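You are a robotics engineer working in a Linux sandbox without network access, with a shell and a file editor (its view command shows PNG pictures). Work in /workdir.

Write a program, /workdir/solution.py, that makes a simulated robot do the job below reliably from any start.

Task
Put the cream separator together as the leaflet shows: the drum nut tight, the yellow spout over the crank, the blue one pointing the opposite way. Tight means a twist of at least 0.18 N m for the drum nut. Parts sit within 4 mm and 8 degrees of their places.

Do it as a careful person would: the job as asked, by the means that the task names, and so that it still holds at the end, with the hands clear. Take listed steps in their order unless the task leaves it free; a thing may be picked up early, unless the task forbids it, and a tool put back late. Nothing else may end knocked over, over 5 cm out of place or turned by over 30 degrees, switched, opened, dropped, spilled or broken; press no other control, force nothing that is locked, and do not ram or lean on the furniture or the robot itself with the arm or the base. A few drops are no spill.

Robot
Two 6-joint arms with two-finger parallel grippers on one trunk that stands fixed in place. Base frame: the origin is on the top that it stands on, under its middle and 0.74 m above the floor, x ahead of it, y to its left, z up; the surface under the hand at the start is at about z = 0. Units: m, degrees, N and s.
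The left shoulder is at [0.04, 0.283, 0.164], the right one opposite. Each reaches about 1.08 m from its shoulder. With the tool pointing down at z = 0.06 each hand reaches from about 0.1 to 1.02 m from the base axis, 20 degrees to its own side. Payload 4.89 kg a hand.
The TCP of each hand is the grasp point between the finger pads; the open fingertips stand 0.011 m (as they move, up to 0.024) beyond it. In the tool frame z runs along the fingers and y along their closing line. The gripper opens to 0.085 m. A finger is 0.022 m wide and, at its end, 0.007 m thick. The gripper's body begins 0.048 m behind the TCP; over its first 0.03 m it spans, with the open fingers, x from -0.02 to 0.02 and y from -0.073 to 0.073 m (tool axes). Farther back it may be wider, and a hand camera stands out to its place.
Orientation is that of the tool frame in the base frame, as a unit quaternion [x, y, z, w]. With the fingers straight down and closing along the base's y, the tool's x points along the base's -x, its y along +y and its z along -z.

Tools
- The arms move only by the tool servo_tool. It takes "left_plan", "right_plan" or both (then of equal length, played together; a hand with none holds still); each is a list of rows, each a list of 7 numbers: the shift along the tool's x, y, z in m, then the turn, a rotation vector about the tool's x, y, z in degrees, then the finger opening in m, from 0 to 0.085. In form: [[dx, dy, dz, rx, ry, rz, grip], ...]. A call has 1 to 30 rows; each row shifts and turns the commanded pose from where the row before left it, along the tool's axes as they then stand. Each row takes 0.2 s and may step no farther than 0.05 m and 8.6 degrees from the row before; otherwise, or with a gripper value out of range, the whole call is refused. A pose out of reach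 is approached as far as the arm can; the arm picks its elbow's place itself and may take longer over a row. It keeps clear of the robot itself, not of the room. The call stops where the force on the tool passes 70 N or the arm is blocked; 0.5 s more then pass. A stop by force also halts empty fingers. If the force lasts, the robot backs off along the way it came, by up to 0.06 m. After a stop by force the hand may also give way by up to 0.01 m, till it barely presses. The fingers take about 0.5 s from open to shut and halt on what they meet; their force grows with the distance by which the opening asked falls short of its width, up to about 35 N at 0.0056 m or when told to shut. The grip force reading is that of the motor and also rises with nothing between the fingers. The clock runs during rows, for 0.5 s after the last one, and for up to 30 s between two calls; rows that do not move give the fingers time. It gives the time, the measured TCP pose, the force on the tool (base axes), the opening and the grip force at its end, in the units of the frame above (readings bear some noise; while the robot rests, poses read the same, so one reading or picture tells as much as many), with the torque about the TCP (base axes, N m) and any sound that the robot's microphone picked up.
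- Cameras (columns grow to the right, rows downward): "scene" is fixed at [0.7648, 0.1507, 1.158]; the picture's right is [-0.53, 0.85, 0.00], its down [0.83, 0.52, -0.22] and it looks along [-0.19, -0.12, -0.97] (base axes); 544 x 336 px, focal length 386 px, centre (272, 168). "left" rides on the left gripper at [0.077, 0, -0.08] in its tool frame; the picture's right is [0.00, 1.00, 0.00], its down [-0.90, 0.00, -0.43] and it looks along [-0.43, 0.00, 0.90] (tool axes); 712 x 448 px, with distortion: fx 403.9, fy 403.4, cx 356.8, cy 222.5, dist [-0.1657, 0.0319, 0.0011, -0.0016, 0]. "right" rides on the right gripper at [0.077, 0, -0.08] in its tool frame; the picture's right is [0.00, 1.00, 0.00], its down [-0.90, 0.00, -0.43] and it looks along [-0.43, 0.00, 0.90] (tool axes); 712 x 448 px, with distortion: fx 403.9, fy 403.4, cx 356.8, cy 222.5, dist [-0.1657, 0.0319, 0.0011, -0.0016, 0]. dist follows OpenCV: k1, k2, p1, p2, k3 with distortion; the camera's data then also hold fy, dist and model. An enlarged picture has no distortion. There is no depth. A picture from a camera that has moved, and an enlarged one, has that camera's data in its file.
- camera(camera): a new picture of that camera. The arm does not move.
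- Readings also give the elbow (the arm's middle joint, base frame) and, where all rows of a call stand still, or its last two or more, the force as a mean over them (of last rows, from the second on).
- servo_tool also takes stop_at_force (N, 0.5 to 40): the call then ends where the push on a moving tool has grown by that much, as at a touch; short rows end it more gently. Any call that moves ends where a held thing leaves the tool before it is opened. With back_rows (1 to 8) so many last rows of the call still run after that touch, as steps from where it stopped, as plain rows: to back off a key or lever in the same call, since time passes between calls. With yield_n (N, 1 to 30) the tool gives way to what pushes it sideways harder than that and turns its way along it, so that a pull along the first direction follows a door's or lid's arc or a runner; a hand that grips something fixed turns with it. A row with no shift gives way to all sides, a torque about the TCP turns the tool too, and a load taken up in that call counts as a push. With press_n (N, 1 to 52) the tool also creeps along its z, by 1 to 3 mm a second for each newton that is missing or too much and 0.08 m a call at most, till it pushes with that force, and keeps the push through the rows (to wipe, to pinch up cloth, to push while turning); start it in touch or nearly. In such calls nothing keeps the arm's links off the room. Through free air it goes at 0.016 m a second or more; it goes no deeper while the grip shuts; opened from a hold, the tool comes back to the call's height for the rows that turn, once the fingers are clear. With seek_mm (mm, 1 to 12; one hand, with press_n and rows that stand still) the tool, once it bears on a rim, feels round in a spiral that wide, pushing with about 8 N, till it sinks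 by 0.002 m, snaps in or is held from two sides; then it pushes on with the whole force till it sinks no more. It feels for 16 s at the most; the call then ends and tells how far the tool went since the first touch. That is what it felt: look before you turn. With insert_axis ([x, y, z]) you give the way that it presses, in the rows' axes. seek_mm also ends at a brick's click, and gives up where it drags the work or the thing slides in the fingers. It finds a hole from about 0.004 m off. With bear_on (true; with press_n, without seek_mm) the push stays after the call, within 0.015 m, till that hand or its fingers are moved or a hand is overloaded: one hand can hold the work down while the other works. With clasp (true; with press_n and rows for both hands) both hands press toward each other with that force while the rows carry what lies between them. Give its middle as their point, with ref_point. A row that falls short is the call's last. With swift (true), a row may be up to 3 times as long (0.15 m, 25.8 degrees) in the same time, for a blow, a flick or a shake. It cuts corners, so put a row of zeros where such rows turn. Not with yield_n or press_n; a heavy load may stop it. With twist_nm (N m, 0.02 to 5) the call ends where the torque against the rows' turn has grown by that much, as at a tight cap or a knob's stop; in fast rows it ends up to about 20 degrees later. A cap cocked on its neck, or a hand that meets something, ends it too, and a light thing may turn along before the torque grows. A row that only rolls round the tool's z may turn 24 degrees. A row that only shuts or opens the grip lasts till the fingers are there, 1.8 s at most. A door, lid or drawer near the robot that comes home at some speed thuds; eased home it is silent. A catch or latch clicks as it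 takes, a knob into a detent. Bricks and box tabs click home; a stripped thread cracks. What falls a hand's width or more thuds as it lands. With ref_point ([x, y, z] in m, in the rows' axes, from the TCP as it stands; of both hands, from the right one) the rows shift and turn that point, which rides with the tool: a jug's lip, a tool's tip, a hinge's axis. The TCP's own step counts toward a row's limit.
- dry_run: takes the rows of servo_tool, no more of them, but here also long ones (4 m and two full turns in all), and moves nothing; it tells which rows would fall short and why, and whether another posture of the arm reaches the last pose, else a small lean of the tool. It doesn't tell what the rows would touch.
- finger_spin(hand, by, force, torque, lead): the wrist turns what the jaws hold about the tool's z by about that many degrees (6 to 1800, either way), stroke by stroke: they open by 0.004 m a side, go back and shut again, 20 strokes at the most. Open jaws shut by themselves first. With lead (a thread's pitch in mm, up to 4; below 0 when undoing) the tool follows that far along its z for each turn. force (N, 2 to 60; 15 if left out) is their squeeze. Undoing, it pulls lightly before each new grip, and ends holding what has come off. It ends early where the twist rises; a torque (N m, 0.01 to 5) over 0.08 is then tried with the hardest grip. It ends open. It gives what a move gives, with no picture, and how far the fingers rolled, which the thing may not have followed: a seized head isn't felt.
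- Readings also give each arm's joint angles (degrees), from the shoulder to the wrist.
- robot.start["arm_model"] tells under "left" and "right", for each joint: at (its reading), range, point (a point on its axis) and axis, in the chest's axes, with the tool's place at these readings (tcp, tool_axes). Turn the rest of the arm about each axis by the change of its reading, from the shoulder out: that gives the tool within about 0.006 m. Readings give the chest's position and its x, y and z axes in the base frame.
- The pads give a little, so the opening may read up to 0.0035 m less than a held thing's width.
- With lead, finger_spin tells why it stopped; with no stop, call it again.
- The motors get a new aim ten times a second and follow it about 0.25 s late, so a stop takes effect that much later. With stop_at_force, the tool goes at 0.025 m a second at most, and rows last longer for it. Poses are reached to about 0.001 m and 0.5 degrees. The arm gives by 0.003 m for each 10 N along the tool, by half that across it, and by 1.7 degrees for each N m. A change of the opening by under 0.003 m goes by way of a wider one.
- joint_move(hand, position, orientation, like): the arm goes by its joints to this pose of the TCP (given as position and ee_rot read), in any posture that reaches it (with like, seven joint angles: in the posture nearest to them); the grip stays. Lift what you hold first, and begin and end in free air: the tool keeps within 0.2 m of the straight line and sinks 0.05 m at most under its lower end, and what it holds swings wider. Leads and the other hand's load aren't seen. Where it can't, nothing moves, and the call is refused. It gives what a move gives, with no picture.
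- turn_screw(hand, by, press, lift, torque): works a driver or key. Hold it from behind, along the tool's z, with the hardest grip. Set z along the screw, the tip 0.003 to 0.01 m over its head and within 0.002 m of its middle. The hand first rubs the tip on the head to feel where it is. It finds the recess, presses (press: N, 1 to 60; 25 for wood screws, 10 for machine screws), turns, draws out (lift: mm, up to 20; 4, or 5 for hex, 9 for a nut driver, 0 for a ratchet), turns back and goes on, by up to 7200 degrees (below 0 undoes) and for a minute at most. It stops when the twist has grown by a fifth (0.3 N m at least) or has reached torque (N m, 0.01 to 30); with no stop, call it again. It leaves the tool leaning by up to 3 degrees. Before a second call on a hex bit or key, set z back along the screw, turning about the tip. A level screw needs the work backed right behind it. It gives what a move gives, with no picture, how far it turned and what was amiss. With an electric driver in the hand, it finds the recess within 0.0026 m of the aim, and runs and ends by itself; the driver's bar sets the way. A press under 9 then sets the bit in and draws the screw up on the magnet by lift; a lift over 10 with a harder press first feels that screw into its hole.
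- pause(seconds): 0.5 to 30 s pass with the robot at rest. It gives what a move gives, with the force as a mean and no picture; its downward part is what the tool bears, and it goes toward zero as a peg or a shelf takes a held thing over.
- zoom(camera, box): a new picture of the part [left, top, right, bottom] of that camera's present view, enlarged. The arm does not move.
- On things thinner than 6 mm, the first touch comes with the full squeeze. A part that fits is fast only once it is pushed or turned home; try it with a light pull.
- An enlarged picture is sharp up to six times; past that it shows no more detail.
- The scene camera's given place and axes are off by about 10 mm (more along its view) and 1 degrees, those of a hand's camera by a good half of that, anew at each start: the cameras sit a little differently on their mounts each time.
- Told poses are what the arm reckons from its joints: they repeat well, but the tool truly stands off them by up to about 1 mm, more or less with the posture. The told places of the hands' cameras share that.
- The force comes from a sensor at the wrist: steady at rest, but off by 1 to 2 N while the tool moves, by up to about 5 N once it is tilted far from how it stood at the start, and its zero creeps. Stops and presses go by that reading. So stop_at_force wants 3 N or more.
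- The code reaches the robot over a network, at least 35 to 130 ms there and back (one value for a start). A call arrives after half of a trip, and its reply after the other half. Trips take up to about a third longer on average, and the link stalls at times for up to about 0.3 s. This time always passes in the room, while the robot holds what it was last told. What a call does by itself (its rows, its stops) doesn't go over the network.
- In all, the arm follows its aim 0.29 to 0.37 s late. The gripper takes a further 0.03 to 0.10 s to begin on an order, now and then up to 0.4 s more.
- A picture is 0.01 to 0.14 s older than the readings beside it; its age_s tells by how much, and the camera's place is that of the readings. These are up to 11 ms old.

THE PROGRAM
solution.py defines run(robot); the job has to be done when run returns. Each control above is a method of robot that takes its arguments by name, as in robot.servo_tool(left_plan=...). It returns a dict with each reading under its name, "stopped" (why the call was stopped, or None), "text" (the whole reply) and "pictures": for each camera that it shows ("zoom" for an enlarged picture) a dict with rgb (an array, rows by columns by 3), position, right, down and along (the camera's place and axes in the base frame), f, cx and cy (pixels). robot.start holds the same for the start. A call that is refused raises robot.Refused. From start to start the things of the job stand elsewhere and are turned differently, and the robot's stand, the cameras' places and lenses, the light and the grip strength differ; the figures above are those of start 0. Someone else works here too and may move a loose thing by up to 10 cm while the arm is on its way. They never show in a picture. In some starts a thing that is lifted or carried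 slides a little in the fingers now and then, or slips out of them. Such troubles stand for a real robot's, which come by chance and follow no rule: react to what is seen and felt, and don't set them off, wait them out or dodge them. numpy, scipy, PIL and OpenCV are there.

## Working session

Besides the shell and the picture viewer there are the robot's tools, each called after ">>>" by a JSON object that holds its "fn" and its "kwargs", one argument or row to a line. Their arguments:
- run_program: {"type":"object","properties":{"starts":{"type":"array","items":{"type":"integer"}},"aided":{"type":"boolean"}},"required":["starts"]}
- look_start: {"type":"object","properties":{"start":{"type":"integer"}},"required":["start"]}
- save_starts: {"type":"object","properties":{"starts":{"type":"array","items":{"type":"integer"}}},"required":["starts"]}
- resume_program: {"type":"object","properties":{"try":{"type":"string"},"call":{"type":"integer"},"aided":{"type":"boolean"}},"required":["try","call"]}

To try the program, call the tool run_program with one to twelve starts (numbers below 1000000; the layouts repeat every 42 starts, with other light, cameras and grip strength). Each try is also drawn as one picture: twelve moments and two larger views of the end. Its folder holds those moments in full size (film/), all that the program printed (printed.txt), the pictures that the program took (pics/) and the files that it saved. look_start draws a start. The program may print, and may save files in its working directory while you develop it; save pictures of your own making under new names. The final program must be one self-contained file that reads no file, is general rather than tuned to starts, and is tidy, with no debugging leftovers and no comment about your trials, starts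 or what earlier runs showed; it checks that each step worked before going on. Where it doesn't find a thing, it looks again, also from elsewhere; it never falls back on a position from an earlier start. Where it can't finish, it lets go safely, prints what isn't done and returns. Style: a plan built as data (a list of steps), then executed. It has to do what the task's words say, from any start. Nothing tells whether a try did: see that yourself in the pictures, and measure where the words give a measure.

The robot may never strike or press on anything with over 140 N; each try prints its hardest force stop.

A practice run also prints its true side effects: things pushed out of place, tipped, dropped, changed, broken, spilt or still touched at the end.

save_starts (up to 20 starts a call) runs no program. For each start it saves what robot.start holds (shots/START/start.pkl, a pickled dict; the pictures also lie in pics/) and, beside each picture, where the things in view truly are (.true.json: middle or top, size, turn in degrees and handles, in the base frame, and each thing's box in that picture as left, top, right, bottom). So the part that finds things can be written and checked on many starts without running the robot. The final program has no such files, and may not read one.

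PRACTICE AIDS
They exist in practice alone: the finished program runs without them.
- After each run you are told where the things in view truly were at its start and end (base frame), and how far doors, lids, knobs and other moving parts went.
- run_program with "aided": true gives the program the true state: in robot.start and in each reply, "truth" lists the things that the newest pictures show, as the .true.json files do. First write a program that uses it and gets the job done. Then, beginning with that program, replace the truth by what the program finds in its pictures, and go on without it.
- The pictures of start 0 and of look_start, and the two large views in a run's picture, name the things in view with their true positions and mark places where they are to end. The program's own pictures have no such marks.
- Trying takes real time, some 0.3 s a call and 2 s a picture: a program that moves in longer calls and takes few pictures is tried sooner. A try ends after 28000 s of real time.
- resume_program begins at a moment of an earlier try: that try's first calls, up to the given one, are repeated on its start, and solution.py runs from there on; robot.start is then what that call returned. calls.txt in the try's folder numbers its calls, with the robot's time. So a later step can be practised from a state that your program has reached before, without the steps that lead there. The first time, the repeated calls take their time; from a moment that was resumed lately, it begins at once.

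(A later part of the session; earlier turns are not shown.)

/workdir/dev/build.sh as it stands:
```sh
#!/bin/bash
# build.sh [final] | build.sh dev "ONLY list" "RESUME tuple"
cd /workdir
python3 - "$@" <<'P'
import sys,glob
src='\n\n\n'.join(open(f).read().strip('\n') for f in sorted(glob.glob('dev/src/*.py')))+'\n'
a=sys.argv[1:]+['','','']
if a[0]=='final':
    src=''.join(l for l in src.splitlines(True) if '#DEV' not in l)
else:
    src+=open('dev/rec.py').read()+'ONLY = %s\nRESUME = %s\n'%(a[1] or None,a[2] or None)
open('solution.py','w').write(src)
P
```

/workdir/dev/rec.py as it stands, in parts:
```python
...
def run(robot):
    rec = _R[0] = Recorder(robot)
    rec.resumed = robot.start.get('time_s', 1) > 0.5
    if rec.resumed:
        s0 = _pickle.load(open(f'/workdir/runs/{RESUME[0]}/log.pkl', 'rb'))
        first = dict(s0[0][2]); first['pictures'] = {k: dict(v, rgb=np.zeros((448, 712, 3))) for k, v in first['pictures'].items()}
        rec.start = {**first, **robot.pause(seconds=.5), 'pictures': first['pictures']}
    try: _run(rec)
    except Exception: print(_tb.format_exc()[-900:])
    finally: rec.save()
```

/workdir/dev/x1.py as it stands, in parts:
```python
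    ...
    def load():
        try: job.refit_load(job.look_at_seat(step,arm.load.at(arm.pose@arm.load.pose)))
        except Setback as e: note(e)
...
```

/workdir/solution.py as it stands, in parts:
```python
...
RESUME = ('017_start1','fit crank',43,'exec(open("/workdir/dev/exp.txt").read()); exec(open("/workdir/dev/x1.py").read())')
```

```bash
cd /workdir; python3 - <<'P'
s=open('dev/rec.py').read()
s=s.replace("""        s0 = _pickle.load(open(f'/workdir/runs/{RESUME[0]}/log.pkl', 'rb'))
        first = dict(s0[0][2]);""","""        import glob as _glob
        for _d in sorted(_glob.glob('/workdir/runs/*_' + RESUME[0].split('_')[1] + '/log.pkl'))[::-1]:
            s0 = _pickle.load(open(_d, 'rb'))
            if 'left' in s0[0][2]['pictures'] and 'arm_model' in s0[0][2]: break
        first = dict(s0[0][2]);""")
open('dev/rec.py','w').write(s)
P
dev/build.sh dev "" "('017_start1','fit crank',43,'exec(open(\"/workdir/dev/exp.txt\").read()); exec(open(\"/workdir/dev/x1.py\").read())')"; tail -2 solution.py
```

```text
ONLY = None
RESUME = ('017_start1','fit crank',43,'exec(open("/workdir/dev/exp.txt").read()); exec(open("/workdir/dev/x1.py").read())')
```

>>> {"fn": "resume_program", "kwargs": {
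  "try": "017_start1",
  "call": 309
}}

```text
start 1: the program ran to its end; ended at 1034 s after 52 calls; force stops 0; side effects: sep crank is still touched; picture: runs/020_start1/film.png
truly, at the start (base frame, m): separator stand middle [0.431, -0.034, 0.071], turned -90.0 degrees; drum base middle [0.481, 0.097, 0.055], turned 156.0 degrees; cone disc middle [0.596, 0.081, 0.028], turned 90.0 degrees; cone disc middle [0.596, 0.161, 0.028], turned 90.0 degrees; cone disc middle [0.597, 0.241, 0.028], turned 90.0 degrees; cone disc middle [0.597, 0.321, 0.028], turned 90.0 degrees; drum hood middle [0.383, 0.142, 0.036], turned -26.0 degrees; skim milk spout middle [0.419, -0.258, 0.033], turned -90.0 degrees; cream spout middle [0.518, -0.354, 0.033], turned 90.0 degrees; float chamber middle [0.659, -0.201, 0.042], turned 10.0 degrees; milk float middle [0.633, -0.458, 0.028], turned -72.0 degrees; separator milk bowl middle [0.413, 0.308, 0.046], turned 180.0 degrees; separator crank middle [0.626, -0.056, 0.023], turned 90.0 degrees; drum nut middle [0.605, -0.379, 0.021], turned 63.0 degrees; separator board middle [0.52, -0.054, 0.019], turned 90.0 degrees; cream separator leaflet middle [0.213, -0.14, 0.133], turned 91.0 degrees
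truly, at the end (base frame, m): separator stand middle [0.431, -0.034, 0.071], turned -90.0 degrees; skim milk spout middle [0.431, 0.001, 0.133], turned 90.0 degrees; cream spout middle [0.43, -0.07, 0.165], turned -90.0 degrees; float chamber middle [0.43, -0.036, 0.206], turned 29.0 degrees; separator milk bowl middle [0.43, -0.037, 0.26], turned 130.0 degrees; separator crank middle [0.431, -0.14, 0.079], turned 77.0 degrees; separator board middle [0.52, -0.054, 0.019], turned 90.0 degrees; cream separator leaflet middle [0.21, 0.078, 0.133], turned 90.0 degrees
Traceback (most recent call last):
  File "solution.py", line 1956, in run
    try: _run(rec)
         ~~~~^^^^^
  File "solution.py", line 1883, in run
    steps = dev_start(robot, job, steps)  #DEV
  File "solution.py", line 1939, in dev_start
    if len(RESUME) > 3: G = {**globals(), **locals()}; exec(RESUME[3], G); return steps if not G.get('STOP') else _stop()
                                                                                                                  ~~~~~^^
  File "solution.py", line 1942, in _stop
    def _stop(): raise SystemError('experiment over')
                 ^^^^^^^^^^^^^^^^^^^^^^^^^^^^^^^^^^^^
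SystemError: experiment over

REAL 282 s, in calls 278 s
```

```bash
cd /workdir; cut -c1-330 runs/020_start1/notes.txt
```

```text
  1   0s load crank [0.55 0.29] d[-0.3  0.1  0.4] r[ 0.5 -0.   0.4]
  7 936s shaft [0.39 0.74] d[1.  1.2 1.1] r[0. 0. 0.]
  9 942s TRY feel4 0 0 -> [ 0.29 -0.19 10.88] [-0.23 -0.03 -0.11] dF [ 0.2  1.1 -0.7] 4.2s None
 11 944s load crank [0.52 0.47] d[ 0.6  0.2 -1.4] r[-0.1 -0.3 -0.1]
 13 951s TRY feel4 1.2 0 -> [ 1.41 -0.21 10.61] [ 0.12 -0.03 -0.09] dF [-0.6 -0.3  0.1] 4.4s None
 15 953s load crank [0.52 0.47] d[-1.1 -0.3  0.7] r[-0.  -0.4  0.5]
 17 958s TRY feel4 -1.2 0 -> [-1.17  0.05 15.73] [ 0.09 -0.18 -0.03] dF [0.8 0.3 0.5] 2.7s stopped in row 10 (right hand): the force on the tool changed by as much as was asked; the commanded pose now lies on the row's line, as far along as the tool got
 19 960s load crank [0.54 0.29] d[ 0.5 -0.1 -0.9] r[ 0.2 -0.1 -0.2]
 21 966s TRY feel4 0 1.2 -> [ 0.94  0.36 10.67] [-0.03 -0.03  0.05] dF [ 0.7 -0.6  0.2] 4.4s None
 23 968s load crank [0.56] d[-0.2  0.1  0.7] r[-0.2  0.2  0.1]
 25 973s TRY feel4 0 -1.2 -> [-0.22 -1.11 15.62] [ 0.21  0.16 -0.06] dF [ 0.9 -0.1  0.9] 2.8s stopped in row 11 (right hand): the force on the tool changed by as much as was asked; the commanded pose now lies on the row's line, as far along as the tool got
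 27 975s load crank [0.57] d[-0.3 -0.2 -0.1] r[ 0.  -0.4  0.2]
 29 982s TRY yield 0 1.8 -> [ 0.16 -0.07 13.9 ] [-1.15 -0.06  0.03] dF [-0.   0.6 -0.3] 4.4s None
 31 984s load crank [0.53 0.48] d[-0.3  0.3 -0.3] r[-0.2 -0.4 -0.1]
 33 988s TRY yield -1.8 0 -> [-1.05  0.17 16.24] [ 0.   -0.04  0.03] dF [ 1.1 -0.5 -0.1] 2.8s stopped in row 11 (right hand): the force on the tool changed by as much as was asked; the commanded pose now lies on the row's line, as far along as the tool got
 35 990s load crank [0.55] d[ 0.1 -0.1 -0.8] r[ 0.2 -0.4 -0. ]
 37 996s TRY press+yield 0 1.8 -> [ 0.18  1.34 15.91] [-0.35  0.37  0.22] dF [ 0.91 -1.5   2.49] 4.0s None
 39 998s load crank [0.51 0.29] d[-1.2  0.1  0.8] r[-0.2 -0.4  0.1]
 41 1004s TRY press+yield -1.8 0 -> [-0.79  1.07 14.99] [-0.07 -0.23  0.2 ] dF [ 1.32 -1.71  4.49] 3.8s None
 43 1006s load crank [0.55 0.5 ] d[ 0.4  0.2 -0.4] r[-0.   0.  -0.3]
 45 1014s call servo_tool stopped in row 3 (right hand): it sank and bears again, or is held from two sides; the commanded pose is now the measured one [-2.2, -0.8, -0.1]
 45 1014s TEXT the right tool went since the first touch: [0.0012, 0.0175, 0.0016]
 45 1014s TRY seek 0 2.5 -> [ 1.59 -0.4  -1.84] [-0.34  0.08  0.79] dF [0.6 0.5 0.9] 6.4s stopped in row 3 (right hand): it sank and bears again, or is held from two sides; the commanded pose is now the measured one
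 47 1017s load crank [0.35 0.23] d[ 1.3 -0.  -3.7] r[ 0.6  0.6 -0.6]
 49 1032s call servo_tool stopped in row 3 (right hand): it sank and bears again, or is held from two sides; the commanded pose is now the measured one [-1.9, -0.6, -0.2]
 49 1032s TEXT the right tool went since the first touch: [0.0004, 0.0223, -0.0046]
 49 1032s TRY seek -2.5 0 -> [-8.8  -0.92 -0.62] [0.52 2.32 0.39] dF [0.6 0.2 0.8] 13.0s stopped in row 3 (right hand): it sank and bears again, or is held from two sides; the commanded pose is now the measured one
 51 1034s load crank [0.27 0.22] d[ 0.3 -1.3 -2. ] r[-1.1 -0.9  2.3]
```

```bash
cd /workdir; grep -h -E "inspect|seated crank|push crank" runs/01[68]_start*/notes.txt | cut -c1-200; cat dev/src/2_vision.py
```

```text
261 766s push crank True out -1.9 [-1.8, 0.3, -1.0]
264 770s seated crank 0.08 d[ 1.1 -0.2  2.8] r[-0.6  1.4 -0.7]
336 874s push crank True out 17.0 [1.9, 1.2, 4.6]
343 886s push crank True out -1.3 [2.6, -0.5, 4.8]
346 889s seated crank 0.45 d[-1.6  0.3  0.1] r[ 0.6  1.3 -0.3]
346 889s ==== STEP inspect
352 900s inspect blue spout [0.56 0.71] [1.43 0.77]
352 900s inspect yellow spout [0.47 0.78] [0.63 1.07]
352 900s inspect bowl [0.65 2.63] [2.32 0.44]
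352 900s inspect crank [0.25 1.43] [1.81 3.25]
305 877s push crank True out -0.1 [-2.3, -1.8, -2.1]
309 880s seated crank 0.33 d[-1.3  0.  -0.1] r[ 0.2  1.7 -0.1]
309 880s ==== STEP inspect
315 892s inspect blue spout [0.55 0.64] [ 0.22  0.57 -0.21]
315 892s inspect yellow spout [0.57 0.76] [0.71 0.43 0.31]
315 892s inspect bowl [0.66 2.63] [0.47 1.19 0.95]
315 892s inspect crank [0.44 1.45] [-0.89 -1.98 -0.29]
314 899s push crank True out -0.5 [0.4, 6.0, -2.3]
318 903s seated crank 0.38 d[-0.6  0.4 -0. ] r[0.2 1.1 0.7]
318 903s ==== STEP inspect
324 917s inspect blue spout [0.58 0.79] [-0.04 -0.12  0.34]
324 917s inspect yellow spout [0.59 0.79] [-0.5   0.15  0.52]
324 917s inspect bowl [0.61 2.62] [-1.4   0.52  0.85]
324 917s inspect crank [0.33 1.47] [ 0.83  4.39 -0.74]
# ---------------------------------------------------------------- seeing

CAMERA_MOUNT = shift([0.0769, 0, -0.0803]) @ turn(Y, -25.5) @ turn(Z, 90)
LEVEL = (0.001, 0.001)      # how unsure the tilt is of what stands flat


@dataclass(eq=False)
class Thing:
    """Something on the bench. While its pose is unknown, `hint` is a point near which to look for it."""
    name: str
    shape: Shape
    pose: np.ndarray = None
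    hint: np.ndarray = None

    @property
    def kind(self):
        return next((kind for kind, shape in SHAPES.items() if shape is self.shape), None)

    @property
    def middle(self):
        return carry(self.pose, self.shape.middle)

    @property
    def skin(self):
        return carry(self.pose, self.shape.skin)

    def at(self, pose):
        return Thing(self.name, self.shape, pose)

    def turned(self, axis, degrees, about=None):
        return self.at(turn_about(self.middle if about is None else about, axis, degrees) @ self.pose)

    def distance(self, points):
        return self.shape.distance(carry(inverse(self.pose), points))

    def overlaps(self, other):
        if np.linalg.norm(self.middle - other.middle) > self.shape.radius + other.shape.radius:
            return False
        return bool((self.distance(other.skin) < 0).mean() > 0.04 or np.linalg.norm(self.middle - other.middle) < 0.02)

    def hides(self, points, eye):
        back = inverse(self.pose)
        return self.shape.hides(carry(back, points), carry(back, eye))


@dataclass(eq=False)
class Camera:
    """Where a hand's camera sits in the tool's frame."""
    mount: np.ndarray = field(default_factory=CAMERA_MOUNT.copy)


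def edge_field(image):
    """Per pixel the direction of the edge as (cos, sin) of twice its angle, fading where it is faint."""
    across, down = (cv2.Sobel(image, -1, *order, scale=1 / 8) for order in ((1, 0), (0, 1)))
    cosine, sine = (across ** 2 - down ** 2).sum(2), (2 * across * down).sum(2)
    strength = np.hypot(cosine, sine)
    scale = strength + np.float32(np.clip(6 * np.median(strength), 0.009 ** 2, 0.03 ** 2))
    return cv2.GaussianBlur(np.dstack([cosine / scale, sine / scale, np.ones_like(scale)]), (0, 0), 0.8)


class View:
    """One undistorted picture of a hand camera."""

    def __init__(self, picture, camera, tcp, gap, load=None):
        left, _, right = np.linalg.svd(np.stack([picture[axis] for axis in ("right", "down", "along")], 1))
        self.tool = frame(left @ right @ CAMERA_MOUNT[:3, :3].T, tcp)
        self.camera, self.rgb = camera, picture["rgb"]
        self.in_front = [Thing("fingers", gripper_shape(gap), self.tool), *([load.at(self.tool @ load.pose)] if load else [])]
        self.focal, self.centre = picture["f"], np.array([picture["cx"], picture["cy"]]) - 0.5
        self.image = cv2.GaussianBlur(np.sqrt(self.rgb / np.float32(255) + 0.01), (0, 0), 0.9)
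        self.fields, level = [], self.image
        for _ in range(4):
            self.fields.append(edge_field(level))
            level = cv2.pyrDown(level)

    @property
    def pose(self):
        return self.tool @ self.camera.mount

    def project(self, points):
        local = carry(inverse(self.pose), points)
        return local[..., :2] / np.maximum(local[..., 2:], 0.01) * self.focal + self.centre

    def shows(self, points, margin=0.0):
        """Which points lie in the picture, or within a margin (m) of it."""
        pixels = self.project(points)
        slack = (margin * self.scale(points) - 3)[..., None]
        return ((pixels > -slack) & (pixels < np.array(self.rgb.shape[1::-1]) + slack)).all(-1)

    def scale(self, points):
        return self.focal / np.maximum((points - self.pose[:3, 3]) @ self.pose[:3, 2], 0.01)

    def sight(self, thing, others=(), margin=0.0):
        """A thing's edges as this picture would show them: points, pixels, normals and weights that sum to
        the share of the outline that is in view."""
        eye = self.pose[:3, 3]
        edges = thing.shape.outline(carry(inverse(thing.pose), eye))
        points, weights = carry(thing.pose, edges[:, :3]), edges[:, 6] / edges[:, 6].sum()
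        keep = self.shows(points, margin)
        for other in (*self.in_front, *others):
            if other.name != thing.name and keep.any():
                keep[keep] = ~other.hides(points[keep], eye)
        points, tangents = points[keep], edges[keep, 3:6] @ thing.pose[:3, :3].T
        pixels = self.project(points)
        along = unit(self.project(points + 0.1 * MM * tangents) - pixels)
        return points, pixels, along[:, ::-1] * [-1, 1], weights[keep]

    def nearest_edges(self, pixels, normals, reach):
        """How far along each normal (px) the picture's edge lies, and how clear it is (0 to 1)."""
        steps = np.arange(-reach - 1.5, reach + 1.6, 0.5)
        profile = 0
        for aside in (-1.5, 0, 1.5):
            spots = (pixels + aside * normals[:, ::-1] * [1, -1])[:, None] + steps[:, None] * normals[:, None]
            profile += cv2.remap(self.image, spots.astype(np.float32), None, cv2.INTER_CUBIC,
                                 borderMode=cv2.BORDER_REPLICATE) / 3
        slope = np.linalg.norm(profile[:, 2:] - profile[:, :-2], axis=2)
        before, here, after = slope[:, :-2], slope[:, 1:-1], slope[:, 2:]
        merit = np.minimum(here, 0.05) * np.exp(-(steps[2:-2] / reach) ** 2 * 1.4) * (here > before) * (here >= after)
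        best = np.arange(len(pixels)), merit.argmax(1)
        between_steps = (before - after)[best] / (2 * (before - 2 * here + after)[best] - 1e-9)
        clarity = np.clip((here[best] - 0.005) / 0.02, 0, 1) * (merit[best] > 0)
        return steps[2:-2][best[1]] + 0.5 * np.clip(between_steps, -1, 1), clarity

    def agreement(self, points, normals, weights, offsets, step, wary=True):
        """For each offset of an outline: how well the picture's edges run along it, and how much of it shows.
        If wary, edges that all run one way count little, as the wood's grain could be behind them."""
        level = int(np.clip(np.round(np.log2(step * self.scale(points.mean(0)) / 1.8)), 0, len(self.fields) - 1))
        local = carry(inverse(self.pose), points).astype(np.float32)
        moved = (offsets @ self.pose[:3, :3]).astype(np.float32)
        zoom = np.float32(self.focal / 2 ** level) / np.maximum(local[:, 2, None] + moved[:, 2], 0.01)
        maps = [(local[:, i, None] + moved[:, i]) * zoom + np.float32(self.centre[i] / 2 ** level) for i in (0, 1)]
        found = cv2.remap(self.fields[level], *maps, cv2.INTER_LINEAR)
        wanted = np.array([normals[:, 0] ** 2 - normals[:, 1] ** 2, 2 * normals[:, 0] * normals[:, 1]])
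        wanted = weights * (wanted - 0.8 * wary * (wanted @ weights)[:, None])
        return wanted[0] @ found[..., 0] + wanted[1] @ found[..., 1], weights @ found[..., 2]

    def colours(self, points):
        """Red, green and blue at those of the points that show, relative to the bright parts of the picture."""
        column, row = self.project(points[self.shows(points)]).astype(int).T
        return (self.rgb[row, column] + 3.0) / np.percentile(self.rgb[::8, ::8, 0], 80)


def lattice(reach, step, axes=(X, Y)):
    ticks = np.arange(-round(reach / step), round(reach / step) + 1) * step
    return np.stack(np.meshgrid(*[ticks] * len(axes)), -1).reshape(-1, len(axes)) @ np.array(axes)


def scan(thing, views, reach, step, others=(), axes=(X, Y)):
    """Slides a thing's outline over the pictures; gives the best score and the thing at that place."""
    offsets = lattice(reach, step, axes)
    total, shown = np.zeros(len(offsets)), 0.2
    for view in views:
        if view.shows(thing.middle, thing.shape.radius / 2 + reach):
            points, _, normals, weights = view.sight(thing, others, margin=reach)
            if len(points) > 5:
                few = slice(None, None, len(points) // 70 + 1)
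                agree, share = view.agreement(points[few], normals[few], weights[few] * few.step, offsets, step)
                total, shown = total + agree, shown + share
    score = total / shown
    return score.max(), thing.at(shift(offsets[score.argmax()]) @ thing.pose)


def best_of(guesses, views, reach, step, others=(), axes=(X, Y)):
    return max((scan(guess, views, reach, step, others, axes) for guess in guesses), key=lambda pair: pair[0])[1]


def twist(change):
    return frame(cv2.Rodrigues(change[:3])[0], change[3:])


def fit(things, views, pivot, turns, shifts, others=(), calibrate=None, roam=0.0, reaches=(2, 1.2, 0.7, 0.4)):
    """Moves things as one body until their edges lie on those in the pictures.

    The body turns and shifts about the pivot frame; turns (degrees) and shifts (mm) tell how unsure each of its
    axes is. A camera given as `calibrate` has its mount adjusted too. With `roam`, each picture is first
    searched that far around by itself. Edges are matched within each of the reaches (mm) in turn."""
    spread = np.concatenate([np.radians(turns), np.array(shifts) * MM, np.radians([0.8] * 3), [8 * MM] * 3])
    change, starts = np.zeros(12), [inverse(pivot) @ thing.pose for thing in things]
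    mount = calibrate and calibrate.mount
    for reach in reaches:
        matches = []
        for view, (thing, start) in product(views, zip(things, starts)):
            guess = scan(thing, [view], roam, roam / 24, others)[1] if roam else thing
            points, pixels, normals, weights = view.sight(guess, [t for t in (*things, *others) if t is not thing])
            if len(points):
                span = np.clip(round(reach * MM * view.scale(points).mean()), 2, 14)
                offsets, clarity = view.nearest_edges(pixels, normals, span)
                matches.append((view, carry(start @ inverse(guess.pose), points), normals,
                                (pixels * normals).sum(1) + offsets, clarity * weights * 40, span))
        for leniency in np.array([2000, 500, 150, 50, 0]) * roam:
            matrix, vector = np.diag(spread ** -2), -change / spread ** 2
            for view, local, normals, targets, weights, span in matches:
                points = carry(pivot @ twist(change[:6]), local)
                seen = carry(inverse(view.pose), points)
                error = (view.project(points) * normals).sum(1) - targets
                pull = np.column_stack([normals, -(normals * seen[:, :2]).sum(1) / seen[:, 2]]) * view.focal / seen[:, 2:]
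                on_body = pull @ view.pose[:3, :3].T @ pivot[:3, :3]
                on_camera = -pull * (view.camera is calibrate)
                slopes = np.hstack([np.cross(local, on_body), on_body, np.cross(seen, on_camera), on_camera])
                noise = 0.5 + 0.06 * MM * view.scale(points)
                weights = weights / noise ** 2 / (1 + (error / (leniency + 0.4 * span)) ** 2)
                matrix += slopes.T * weights @ slopes
                vector -= slopes.T @ (weights * error)
            change += np.linalg.solve(matrix, vector)
            if calibrate:
                calibrate.mount = mount @ twist(change[6:])
        for thing, start in zip(things, starts):
            thing.pose = pivot @ twist(change[:6]) @ start
        roam = 0.0


def touch_up(things, view, centre, turns, sideways, upward, others, reaches):
    """Fits things to a single picture, which can tell little about shifts along its line of sight."""
    ray = unit(centre - view.pose[:3, 3])
    pivot = shift(centre) @ turn(Z, np.degrees(np.arctan2(ray[1], ray[0])))
    fit(things, [view], pivot, turns, (sideways * max(0.1, abs(ray[2])), sideways, upward), others, reaches=reaches)


def likeness(thing, views, others=(), rough=False):
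    """From 0 to 1, how much of a thing's outline the pictures bear out; and how much of it they show.
    A rough match is for big things with long straight edges."""
    total, shown, play = 0.0, 0.0, (3.0 if rough else 0.2) * MM
    for view in views:
        points, pixels, normals, weights = view.sight(thing, others)
        if len(points) > 5:
            tolerance = 0.8 + play * view.scale(points)
            offsets, clarity = view.nearest_edges(pixels, normals, round(2 * tolerance.max()))
            close = weights * np.sqrt(clarity) * np.exp(-(offsets / tolerance) ** 4)
            agree, _ = view.agreement(points, normals, close, np.zeros((1, 3)), play * (2 if rough else 1), wary=not rough)
            total, shown = total + agree[0], shown + weights.sum()
    return total / (shown + 0.05), shown


def certainty(thing, views, others):
    """A thing's likeness, less if only a scrap of it shows."""
    score, shown = likeness(thing, views, others)
    return score * min(1.0, shown / 0.6)


def calibrate(camera, stand, views):
    """Finds the camera's mount from its pictures of the stand; gives how well they then agree."""
    trials = []
    for depth in range(-24, 25, 8):
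        camera.mount, guess = CAMERA_MOUNT @ shift(depth * MM * Z), stand.at(stand.pose)
        fit([guess], views, shift(guess.pose[:3, 3]), (*LEVEL, 0.05), (20, 20, 0.3), calibrate=camera,
            roam=24 * MM, reaches=(1, 1.2, 0.7, 0.4, 0.4))
        trials.append((likeness(guess, views)[0], camera.mount, guess.pose))
    score, camera.mount, stand.pose = max(trials, key=lambda trial: trial[0])
    return score
```

```bash
cd /workdir; cat dev/src/0_head.py dev/src/1_parts.py
```

```text
"""Puts the cream separator together in the order of its leaflet.

Parts are found by fitting their outlines to pictures from the hand cameras, whose mounts are
first calibrated on the stand. Moves are checked against a model of the room before they run.
Part drawings are in millimetres; everything else is in metres, degrees and newtons.
"""
from contextlib import contextmanager, suppress
from dataclasses import dataclass, field
from functools import lru_cache
from heapq import heappop, heappush
from itertools import islice, product, takewhile

import cv2
import numpy as np
from numpy.linalg import inv as inverse
from scipy.spatial.transform import Rotation

MM = 0.001
X, Y, Z = np.eye(3)
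HANDS = ("left", "right")


class Setback(Exception):
    """An attempt did not work; the message says what was seen or felt."""


# ---------------------------------------------------------------- frames

def unit(v):
    return v / np.maximum(np.linalg.norm(v, axis=-1, keepdims=True), 1e-12)


def frame(rotation=np.eye(3), position=(0, 0, 0)):
    pose = np.eye(4)
    pose[:3, :3], pose[:3, 3] = rotation, position
    return pose


def shift(vector):
    return frame(position=vector)


def turn(axis, degrees):
    return frame(cv2.Rodrigues(np.asarray(axis, float) * np.radians(degrees))[0])


def turn_about(point, axis, degrees):
    return shift(point) @ turn(axis, degrees) @ shift(-np.asarray(point))


def carry(pose, points):
    return np.asarray(points) @ pose[:3, :3].T + pose[:3, 3]


def rotation_vector(rotation):
    return Rotation.from_matrix(rotation[:3, :3]).as_rotvec(degrees=True)


def angle_between(a, b):
    return float(np.degrees(np.arccos(np.clip(unit(a) @ unit(b), -1, 1))))


def tilt_of(pose):
    return angle_between(pose[:3, 2], Z)


def heading(azimuth, elevation=0.0):
    a, e = np.radians([azimuth, elevation])
    return np.array([np.cos(a) * np.cos(e), np.sin(a) * np.cos(e), np.sin(e)])


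def upright_turn(axis):
    """The smallest turn that brings an axis to the vertical."""
    return turn(unit(np.cross(axis, Z)), angle_between(axis, Z))


def between(a, b, share):
    pose = a @ turn(rotation_vector(inverse(a) @ b), share)
    pose[:3, 3] = a[:3, 3] + share * (b[:3, 3] - a[:3, 3])
    return pose


DOWN = turn(Y, 180)


# ---------------------------------------------------------------- shapes

def box(xs, ys, zs, pose=np.eye(4)):
    """A box from its extents in mm, as (pose of its middle, half sizes)."""
    extents = np.array([xs, ys, zs], float) * MM
    return pose @ shift(extents.mean(1)), np.abs(extents[:, 1] - extents[:, 0]) / 2


def box_skin(block, spacing):
    pose, half = block
    axes = [np.linspace(-h, h, int(2 * h / spacing) + 2) for h in half]
    points = np.stack(np.meshgrid(*axes), -1).reshape(-1, 3)
    return carry(pose, points[np.isclose(np.abs(points), half).any(1)])


def loop(corners, weight=1.0):
    return [(a, b, weight) for a, b in zip(corners, corners[1:] + corners[:1])]


def square(half, z, weight=1.0):
    return loop([(half, half, z), (-half, half, z), (-half, -half, z), (half, -half, z)], weight)


class Shape:
    """A turned profile plus boxes, with the rims and straight edges that show in pictures.
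    With `rounding`, the last box has edges of that radius."""
    CELL = 0.25 * MM

    def __init__(self, profile=(), rims=(), boxes=(), lines=(), axis=(0, 0), spacing=2.5 * MM, rounding=0.0):
        self.profile = np.array(profile, float).reshape(-1, 2) * MM
        self.axis = np.array([*axis, 0.0]) * MM
        self.boxes, self.rounding = list(boxes), rounding
        edges = [self._rim(r * MM, z * MM, w, spacing) for r, z, w in rims]
        edges += [self._line(np.array(a) * MM, np.array(b) * MM, w, spacing) for a, b, w in lines]
        self.edges = np.vstack(edges) if edges else np.zeros((0, 7))
        skin = [box_skin(b, max(4 * MM, b[1].max() / 8)) for b in self.boxes]
        for a, b in zip(self.profile, self.profile[1:]):
            for r, z in np.linspace(a, b, int(np.linalg.norm(b - a) / (12 * MM)) + 2)[1:]:
                skin.append(self._rim(r, z, 1, 9 * MM)[:, :3])
        self.skin = np.vstack(skin)
        self.middle, self.half = (self.skin.min(0) + self.skin.max(0)) / 2, np.ptp(self.skin, axis=0) / 2
        self.radius = np.linalg.norm(self.skin - self.middle, axis=1).max()
        if len(self.profile):
            self._tabulate_profile()

    def _rim(self, r, z, weight, spacing):
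        a = np.linspace(0, 2 * np.pi, int(np.clip(2 * np.pi * r / spacing, 24, 100)), endpoint=False)
        c, s, one = np.cos(a), np.sin(a), np.ones_like(a)
        points = np.stack([r * c, r * s, z * one], 1) + self.axis
        return np.column_stack([points, -s, c, 0 * one, weight * one])

    @staticmethod
    def _line(a, b, weight, spacing):
        count = int(np.clip(np.linalg.norm(b - a) / spacing, 4, 40))
        points = a + np.outer((np.arange(count) + 1) / (count + 1), b - a)
        return np.column_stack([points, np.tile([*unit(b - a), weight], (count, 1))])

    def _tabulate_profile(self):
        self.corner = np.array([0.0, self.profile[:, 1].min() - 30 * MM])
        columns, rows = ((self.profile.max(0) + 30 * MM - self.corner) / self.CELL).astype(int)
        inside = np.zeros((rows, columns), np.uint8)
        cv2.fillPoly(inside, [np.round((self.profile - self.corner) / self.CELL).astype(np.int32)], 1)
        self.table = self.CELL * (cv2.distanceTransform(1 - inside, cv2.DIST_L2, 0)
                                  - np.maximum(cv2.distanceTransform(inside, cv2.DIST_L2, 0) - 1, 0))

    def distance(self, points):
        """Signed distance of points, given in the shape's own frame."""
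        least = np.full(len(points), np.inf)
        if len(self.profile):
            local = points - self.axis
            cell = (np.stack([np.hypot(local[:, 0], local[:, 1]), local[:, 2]], 1) - self.corner) / self.CELL
            held = np.clip(cell, 0, np.array(self.table.shape[::-1]) - 1)
            column, row = np.round(held).astype(int).T
            least = self.table[row, column] + np.hypot(*(cell - held).T) * self.CELL
        for pose, half in self.boxes:
            over = np.abs(carry(inverse(pose), points)) - half
            least = np.minimum(least, np.linalg.norm(np.maximum(over, 0), axis=1) + np.minimum(over.max(1), 0))
        return least

    def hides(self, points, eye):
        """Which points have some of this shape between them and the eye."""
        length = np.linalg.norm(eye - points, axis=1)
        rays = (eye - points) / length[:, None]
        hidden = np.zeros(len(points), bool)
        nearest = ((self.middle - points) * rays).sum(1)
        chord = self.radius ** 2 - ((self.middle - points) ** 2).sum(1) + nearest ** 2
        near = np.flatnonzero(chord > 0)
        if not len(near):
            return hidden
        points, rays, length = points[near], rays[near], length[near]
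        for pose, half in self.boxes:
            start, way = carry(inverse(pose), points), rays @ pose[:3, :3] + 1e-12
            ends = np.stack([(side * (half - 0.25 * MM) - start) / way for side in (-1, 1)])
            hidden[near] |= np.maximum(ends.min(0).max(1), 0.8 * MM) < np.minimum(ends.max(0).min(1), length)
        if len(self.profile):
            first = np.maximum(nearest[near] - np.sqrt(chord[near]), 1.0 * MM)
            steps = first[:, None] + np.arange(0, 2 * self.radius, 2 * MM)
            local = (points - self.axis)[:, None] + steps[..., None] * rays[:, None]
            cells = [(np.hypot(local[..., 0], local[..., 1]) / self.CELL).astype(np.float32),
                     ((local[..., 2] - self.corner[1]) / self.CELL).astype(np.float32)]
            depth = cv2.remap(self.table, *cells, cv2.INTER_NEAREST, borderValue=1.0)
            hidden[near] |= ((depth < -0.3 * MM) & (steps < length[:, None])).any(1)
        return hidden

    def _rounded_contour(self, eye):
        pose, half = self.boxes[-1]
        inner, eye = half - self.rounding, carry(inverse(pose), eye)
        for along, first, second in product(range(3), (-1, 1), (-1, 1)):
            way, outward = np.eye(3)[along], np.roll([0, first, second], along)
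            for normal in np.outer((-1, 1), unit(np.cross(way, eye - outward * inner))):
                if (normal * outward >= 0).all():
                    ends = [outward * inner + self.rounding * normal + end * way * inner for end in (-1, 1)]
                    yield self._line(*carry(pose, ends), 1.0, 2 * MM)

    def outline(self, eye):
        """Edge samples (point, tangent, weight) that are not hidden by the shape itself."""
        edges = [self.edges, *(self._rounded_contour(eye) if self.rounding else ())]
        local = eye - self.axis
        away, bearing = max(np.hypot(*local[:2]), 1e-6), np.arctan2(local[1], local[0])
        for (r0, z0), (r1, z1) in zip(self.profile, self.profile[1:]):
            if z1 - z0 > 4 * MM and abs(cosine := (r0 + (r1 - r0) * (local[2] - z0) / (z1 - z0)) / away) < 1:
                for a in (bearing - np.arccos(cosine), bearing + np.arccos(cosine)):
                    ends = [self.axis + [r * np.cos(a), r * np.sin(a), z] for r, z in ((r0, z0), (r1, z1))]
                    seen = np.sin(np.radians(angle_between(ends[1] - ends[0], eye - ends[0])))
                    edges.append(self._line(*ends, 0.6 * seen, 2.5 * MM))
        edges = np.vstack(edges)
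        return edges[~self.hides(edges[:, :3], eye)]


def spout_shape():
    slope = turn_about([0.055, 0, 0.027], Y, 6)
    corner = lambda *point: carry(slope, np.array(point) * MM) / MM
    lines = [(corner(57, side * y, z), corner(125, side * y, z), weight)
             for side in (-1, 1) for y, z, weight in ((11, 33, 1.0), (8, 33, 0.5), (11, 20.6, 0.7))]
    return Shape([(34, 6), (45, 6), (45, 0), (49, 0), (51, 2), (51, 5), (56, 5), (56, 38), (52, 38), (52, 10.5),
                  (37.3, 10.5), (37.3, 18), (34, 18)],
                 [(56, 38, 1), (52, 38, 1), (37.3, 18, 0.7), (34, 18, 0.7), (56, 5, 0.5), (34, 6, 0.3)],
                 [box((54, 125), ys, (20.4, top), slope) for ys, top in (((-11, 11), 23), ((-11, -8), 33.3), ((8, 11), 33.3))],
                 lines)


def crank_shape():
    lines = square(9.4, 0) + square(5.5, 0, 0.5) + [((x, y, 0), (x, y, 18), 1) for x, y in product((-9.4, 9.4), repeat=2)]
    return Shape([(0, 24), (5.8, 24), (9.2, 35), (9.2, 56), (6, 62), (0, 62)], [(6, 62, 1)],
                 [box((-9.4, 9.4), (-9.4, 9.4), (0, 18)), box((-9.2, 46.9), (-9.3, 9.3), (18, 24))], lines,
                 axis=(38, 0), spacing=1.5 * MM, rounding=1.8 * MM)


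def shaft_shape():
    section = lambda x, half: [(x, y * half, 58.2 + z * half) for y, z in ((1, 1), (-1, 1), (-1, -1), (1, -1))]
    lines = loop(section(68.5, 5)) + loop(section(70, 3.5), 0.7) + list(zip(section(54, 5), section(68.5, 5), [0.8] * 4))
    return Shape(boxes=[box((40, 53), (-12, 12), (46, 70)), box((53, 68.7), (-5, 5), (53.2, 63.2))], lines=lines, spacing=1.2 * MM)


def drum_base_shape():
    upright = [((x, y, 0), (x, y, 16), 1) for x, y in product((-13, 13), repeat=2)]
    return Shape([(0, 16), (29, 16), (29, 23.8), (28.3, 24.5), (7, 24.5), (7, 66), (6, 67), (6, 80), (5, 81), (0, 81)],
                 [(28.6, 24.3, 1), (29, 16.3, 0.5), (5, 81, 1), (7, 66, 0.4), (7, 24.5, 0.4)],
                 [box((-13, 13), (-13, 13), (0, 16))], square(13, 0) + square(7.5, 0, 0.7) + upright)


SHAPES = {
    "stand": Shape([(0, 0), (68, 0), (68, 8.5), (42, 16), (42, 84), (56, 94), (56, 106.2), (52, 106.2), (52, 101), (0, 101)],
                   [(55.9, 106.2, 1), (51.85, 106.2, 1), (56, 94, 0.4), (68, 8.5, 0.3)]),
    "spindle": Shape(boxes=[box((-6, 6), (-6, 6), (101, 112.3))], lines=square(4.65, 113.5) + square(6, 112, 0.5)),
    "shaft": shaft_shape(),
    "drum base": drum_base_shape(),
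    "disc": Shape([(22, 0), (24, 0), (24, 5), (7.75, 18), (7.75, 13)], [(24, 5, 1), (7.75, 18, 1), (24, 0, 0.5)]),
    "hood": Shape([(26, 0), (29, 0), (29, 22.5), (13, 38), (13, 44), (7.75, 44), (7.75, 37), (26, 21)],
                  [(29, 22.5, 0.8), (13, 44, 1), (7.75, 44, 1.5), (29, 0, 0.4), (13, 38, 0.4)]),
    "nut": Shape([(6.2, 0), (12.8, 0), (13.8, 1), (13.8, 13), (12.8, 14), (6.2, 14)],
                 [(6.2, 14, 1), (13.7, 13, 1), (13.7, 1, 1), (6.2, 0, 1)], spacing=1.5 * MM),
    "spout": spout_shape(),
    "chamber": Shape([(0, 21), (45, 21), (45, 0), (49, 0), (51, 2), (51, 5), (56, 5), (56, 56), (52, 56), (52, 25.5),
                      (23.4, 25.5), (23.4, 39.5), (21.6, 39.5), (20.2, 38.3), (20.2, 25.5), (0, 25.5)],
                     [(56, 56, 1), (52, 56, 1), (23.4, 39.5, 1), (20.2, 38.3, 0.6), (3.75, 25.5, 1), (56, 5, 0.4)]),
    "float": Shape([(0, 0), (17, 0), (19, 2), (19, 10), (17, 12), (7, 12), (7, 27), (6, 28), (0, 28)],
                   [(18.9, 10, 1), (18.9, 2, 1), (17, 12, 0.4), (7, 27, 0.6), (6, 28, 0.4)], spacing=2 * MM),
    "bowl": Shape([(0, 3), (45, 3), (45, 0), (49, 0), (51, 2), (51, 5), (56, 5), (69.5, 36), (69.5, 60), (70, 62),
                   (68.3, 64), (66, 62), (66, 39), (53, 9), (0, 7)],
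                  [(70.2, 62, 1), (66.3, 62, 1), (4.75, 7, 1), (69.5, 36, 0.3)]),
    "crank": crank_shape(),
}
PEG = Shape([(0, 0), (8, 0), (6, 24), (0, 24)])
PEG_LIFT = 5 * MM
LEAFLET_LEAN = turn(Y, -30)
LEAFLET = Shape(boxes=[box((-3, 0), (-210, 210), (0, 304), LEAFLET_LEAN), box((-193, -3), (-210, 210), (0, 3))],
                lines=loop([(-1, 210, 2), (-152, 210, 263.3), (-152, -210, 263.3), (-1, -210, 2)])
                + loop([(-4, 210, 3), (-193, 210, 3), (-193, -210, 3), (-4, -210, 3)], 0.5)[:3], spacing=10 * MM)
BOARD_HALF = np.array([165, 410]) * MM
BOARD_TOP = 14 * MM
BOARD = Shape(boxes=[box((-165, 165), (-410, 410), (0, 14))], spacing=15 * MM,
              lines=loop([(165, 410, 14), (-165, 410, 14), (-165, -410, 14), (165, -410, 14)]))
HOUSING = Shape(boxes=[box((66, 100), (-20, 20), (-115, -78)), box((-53, 66), (-25, 25), (-122, -80))])


def fingertip(gap):
    """How far the fingertips stand beyond the TCP; they swing forward on their links as they close."""
    return np.sqrt(0.0571 ** 2 - (gap / 2 - 0.0055) ** 2) - 0.0327


def gripper_boxes(gap):
    inner, tip = gap / 2 / MM, fingertip(gap) / MM
    boxes = [box((-20, 20), (-73, 73), (-80, -48))]
    for side in (-1, 1):
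        across = lambda near, far: (side * near, side * far)
        boxes += [box((-11, 11), across(inner, inner + 7.2), (tip - 38, tip)),
                  box((-7.5, 7.5), across(inner + 7, inner + 13.5), (tip - 40, tip - 6.5)),
                  box((-19, 19), across(inner, inner + 33), (tip - 54, tip - 39)),
                  box((-19.5, 19.5), across(max(inner - 12, 0), min(inner + 52, 75)), (-50, tip - 52))]
    return boxes


@lru_cache(maxsize=None)
def gripper_at(millimetres):
    return Shape(boxes=gripper_boxes(millimetres * MM))


def gripper_shape(gap):
    return gripper_at(round(gap / MM))
```

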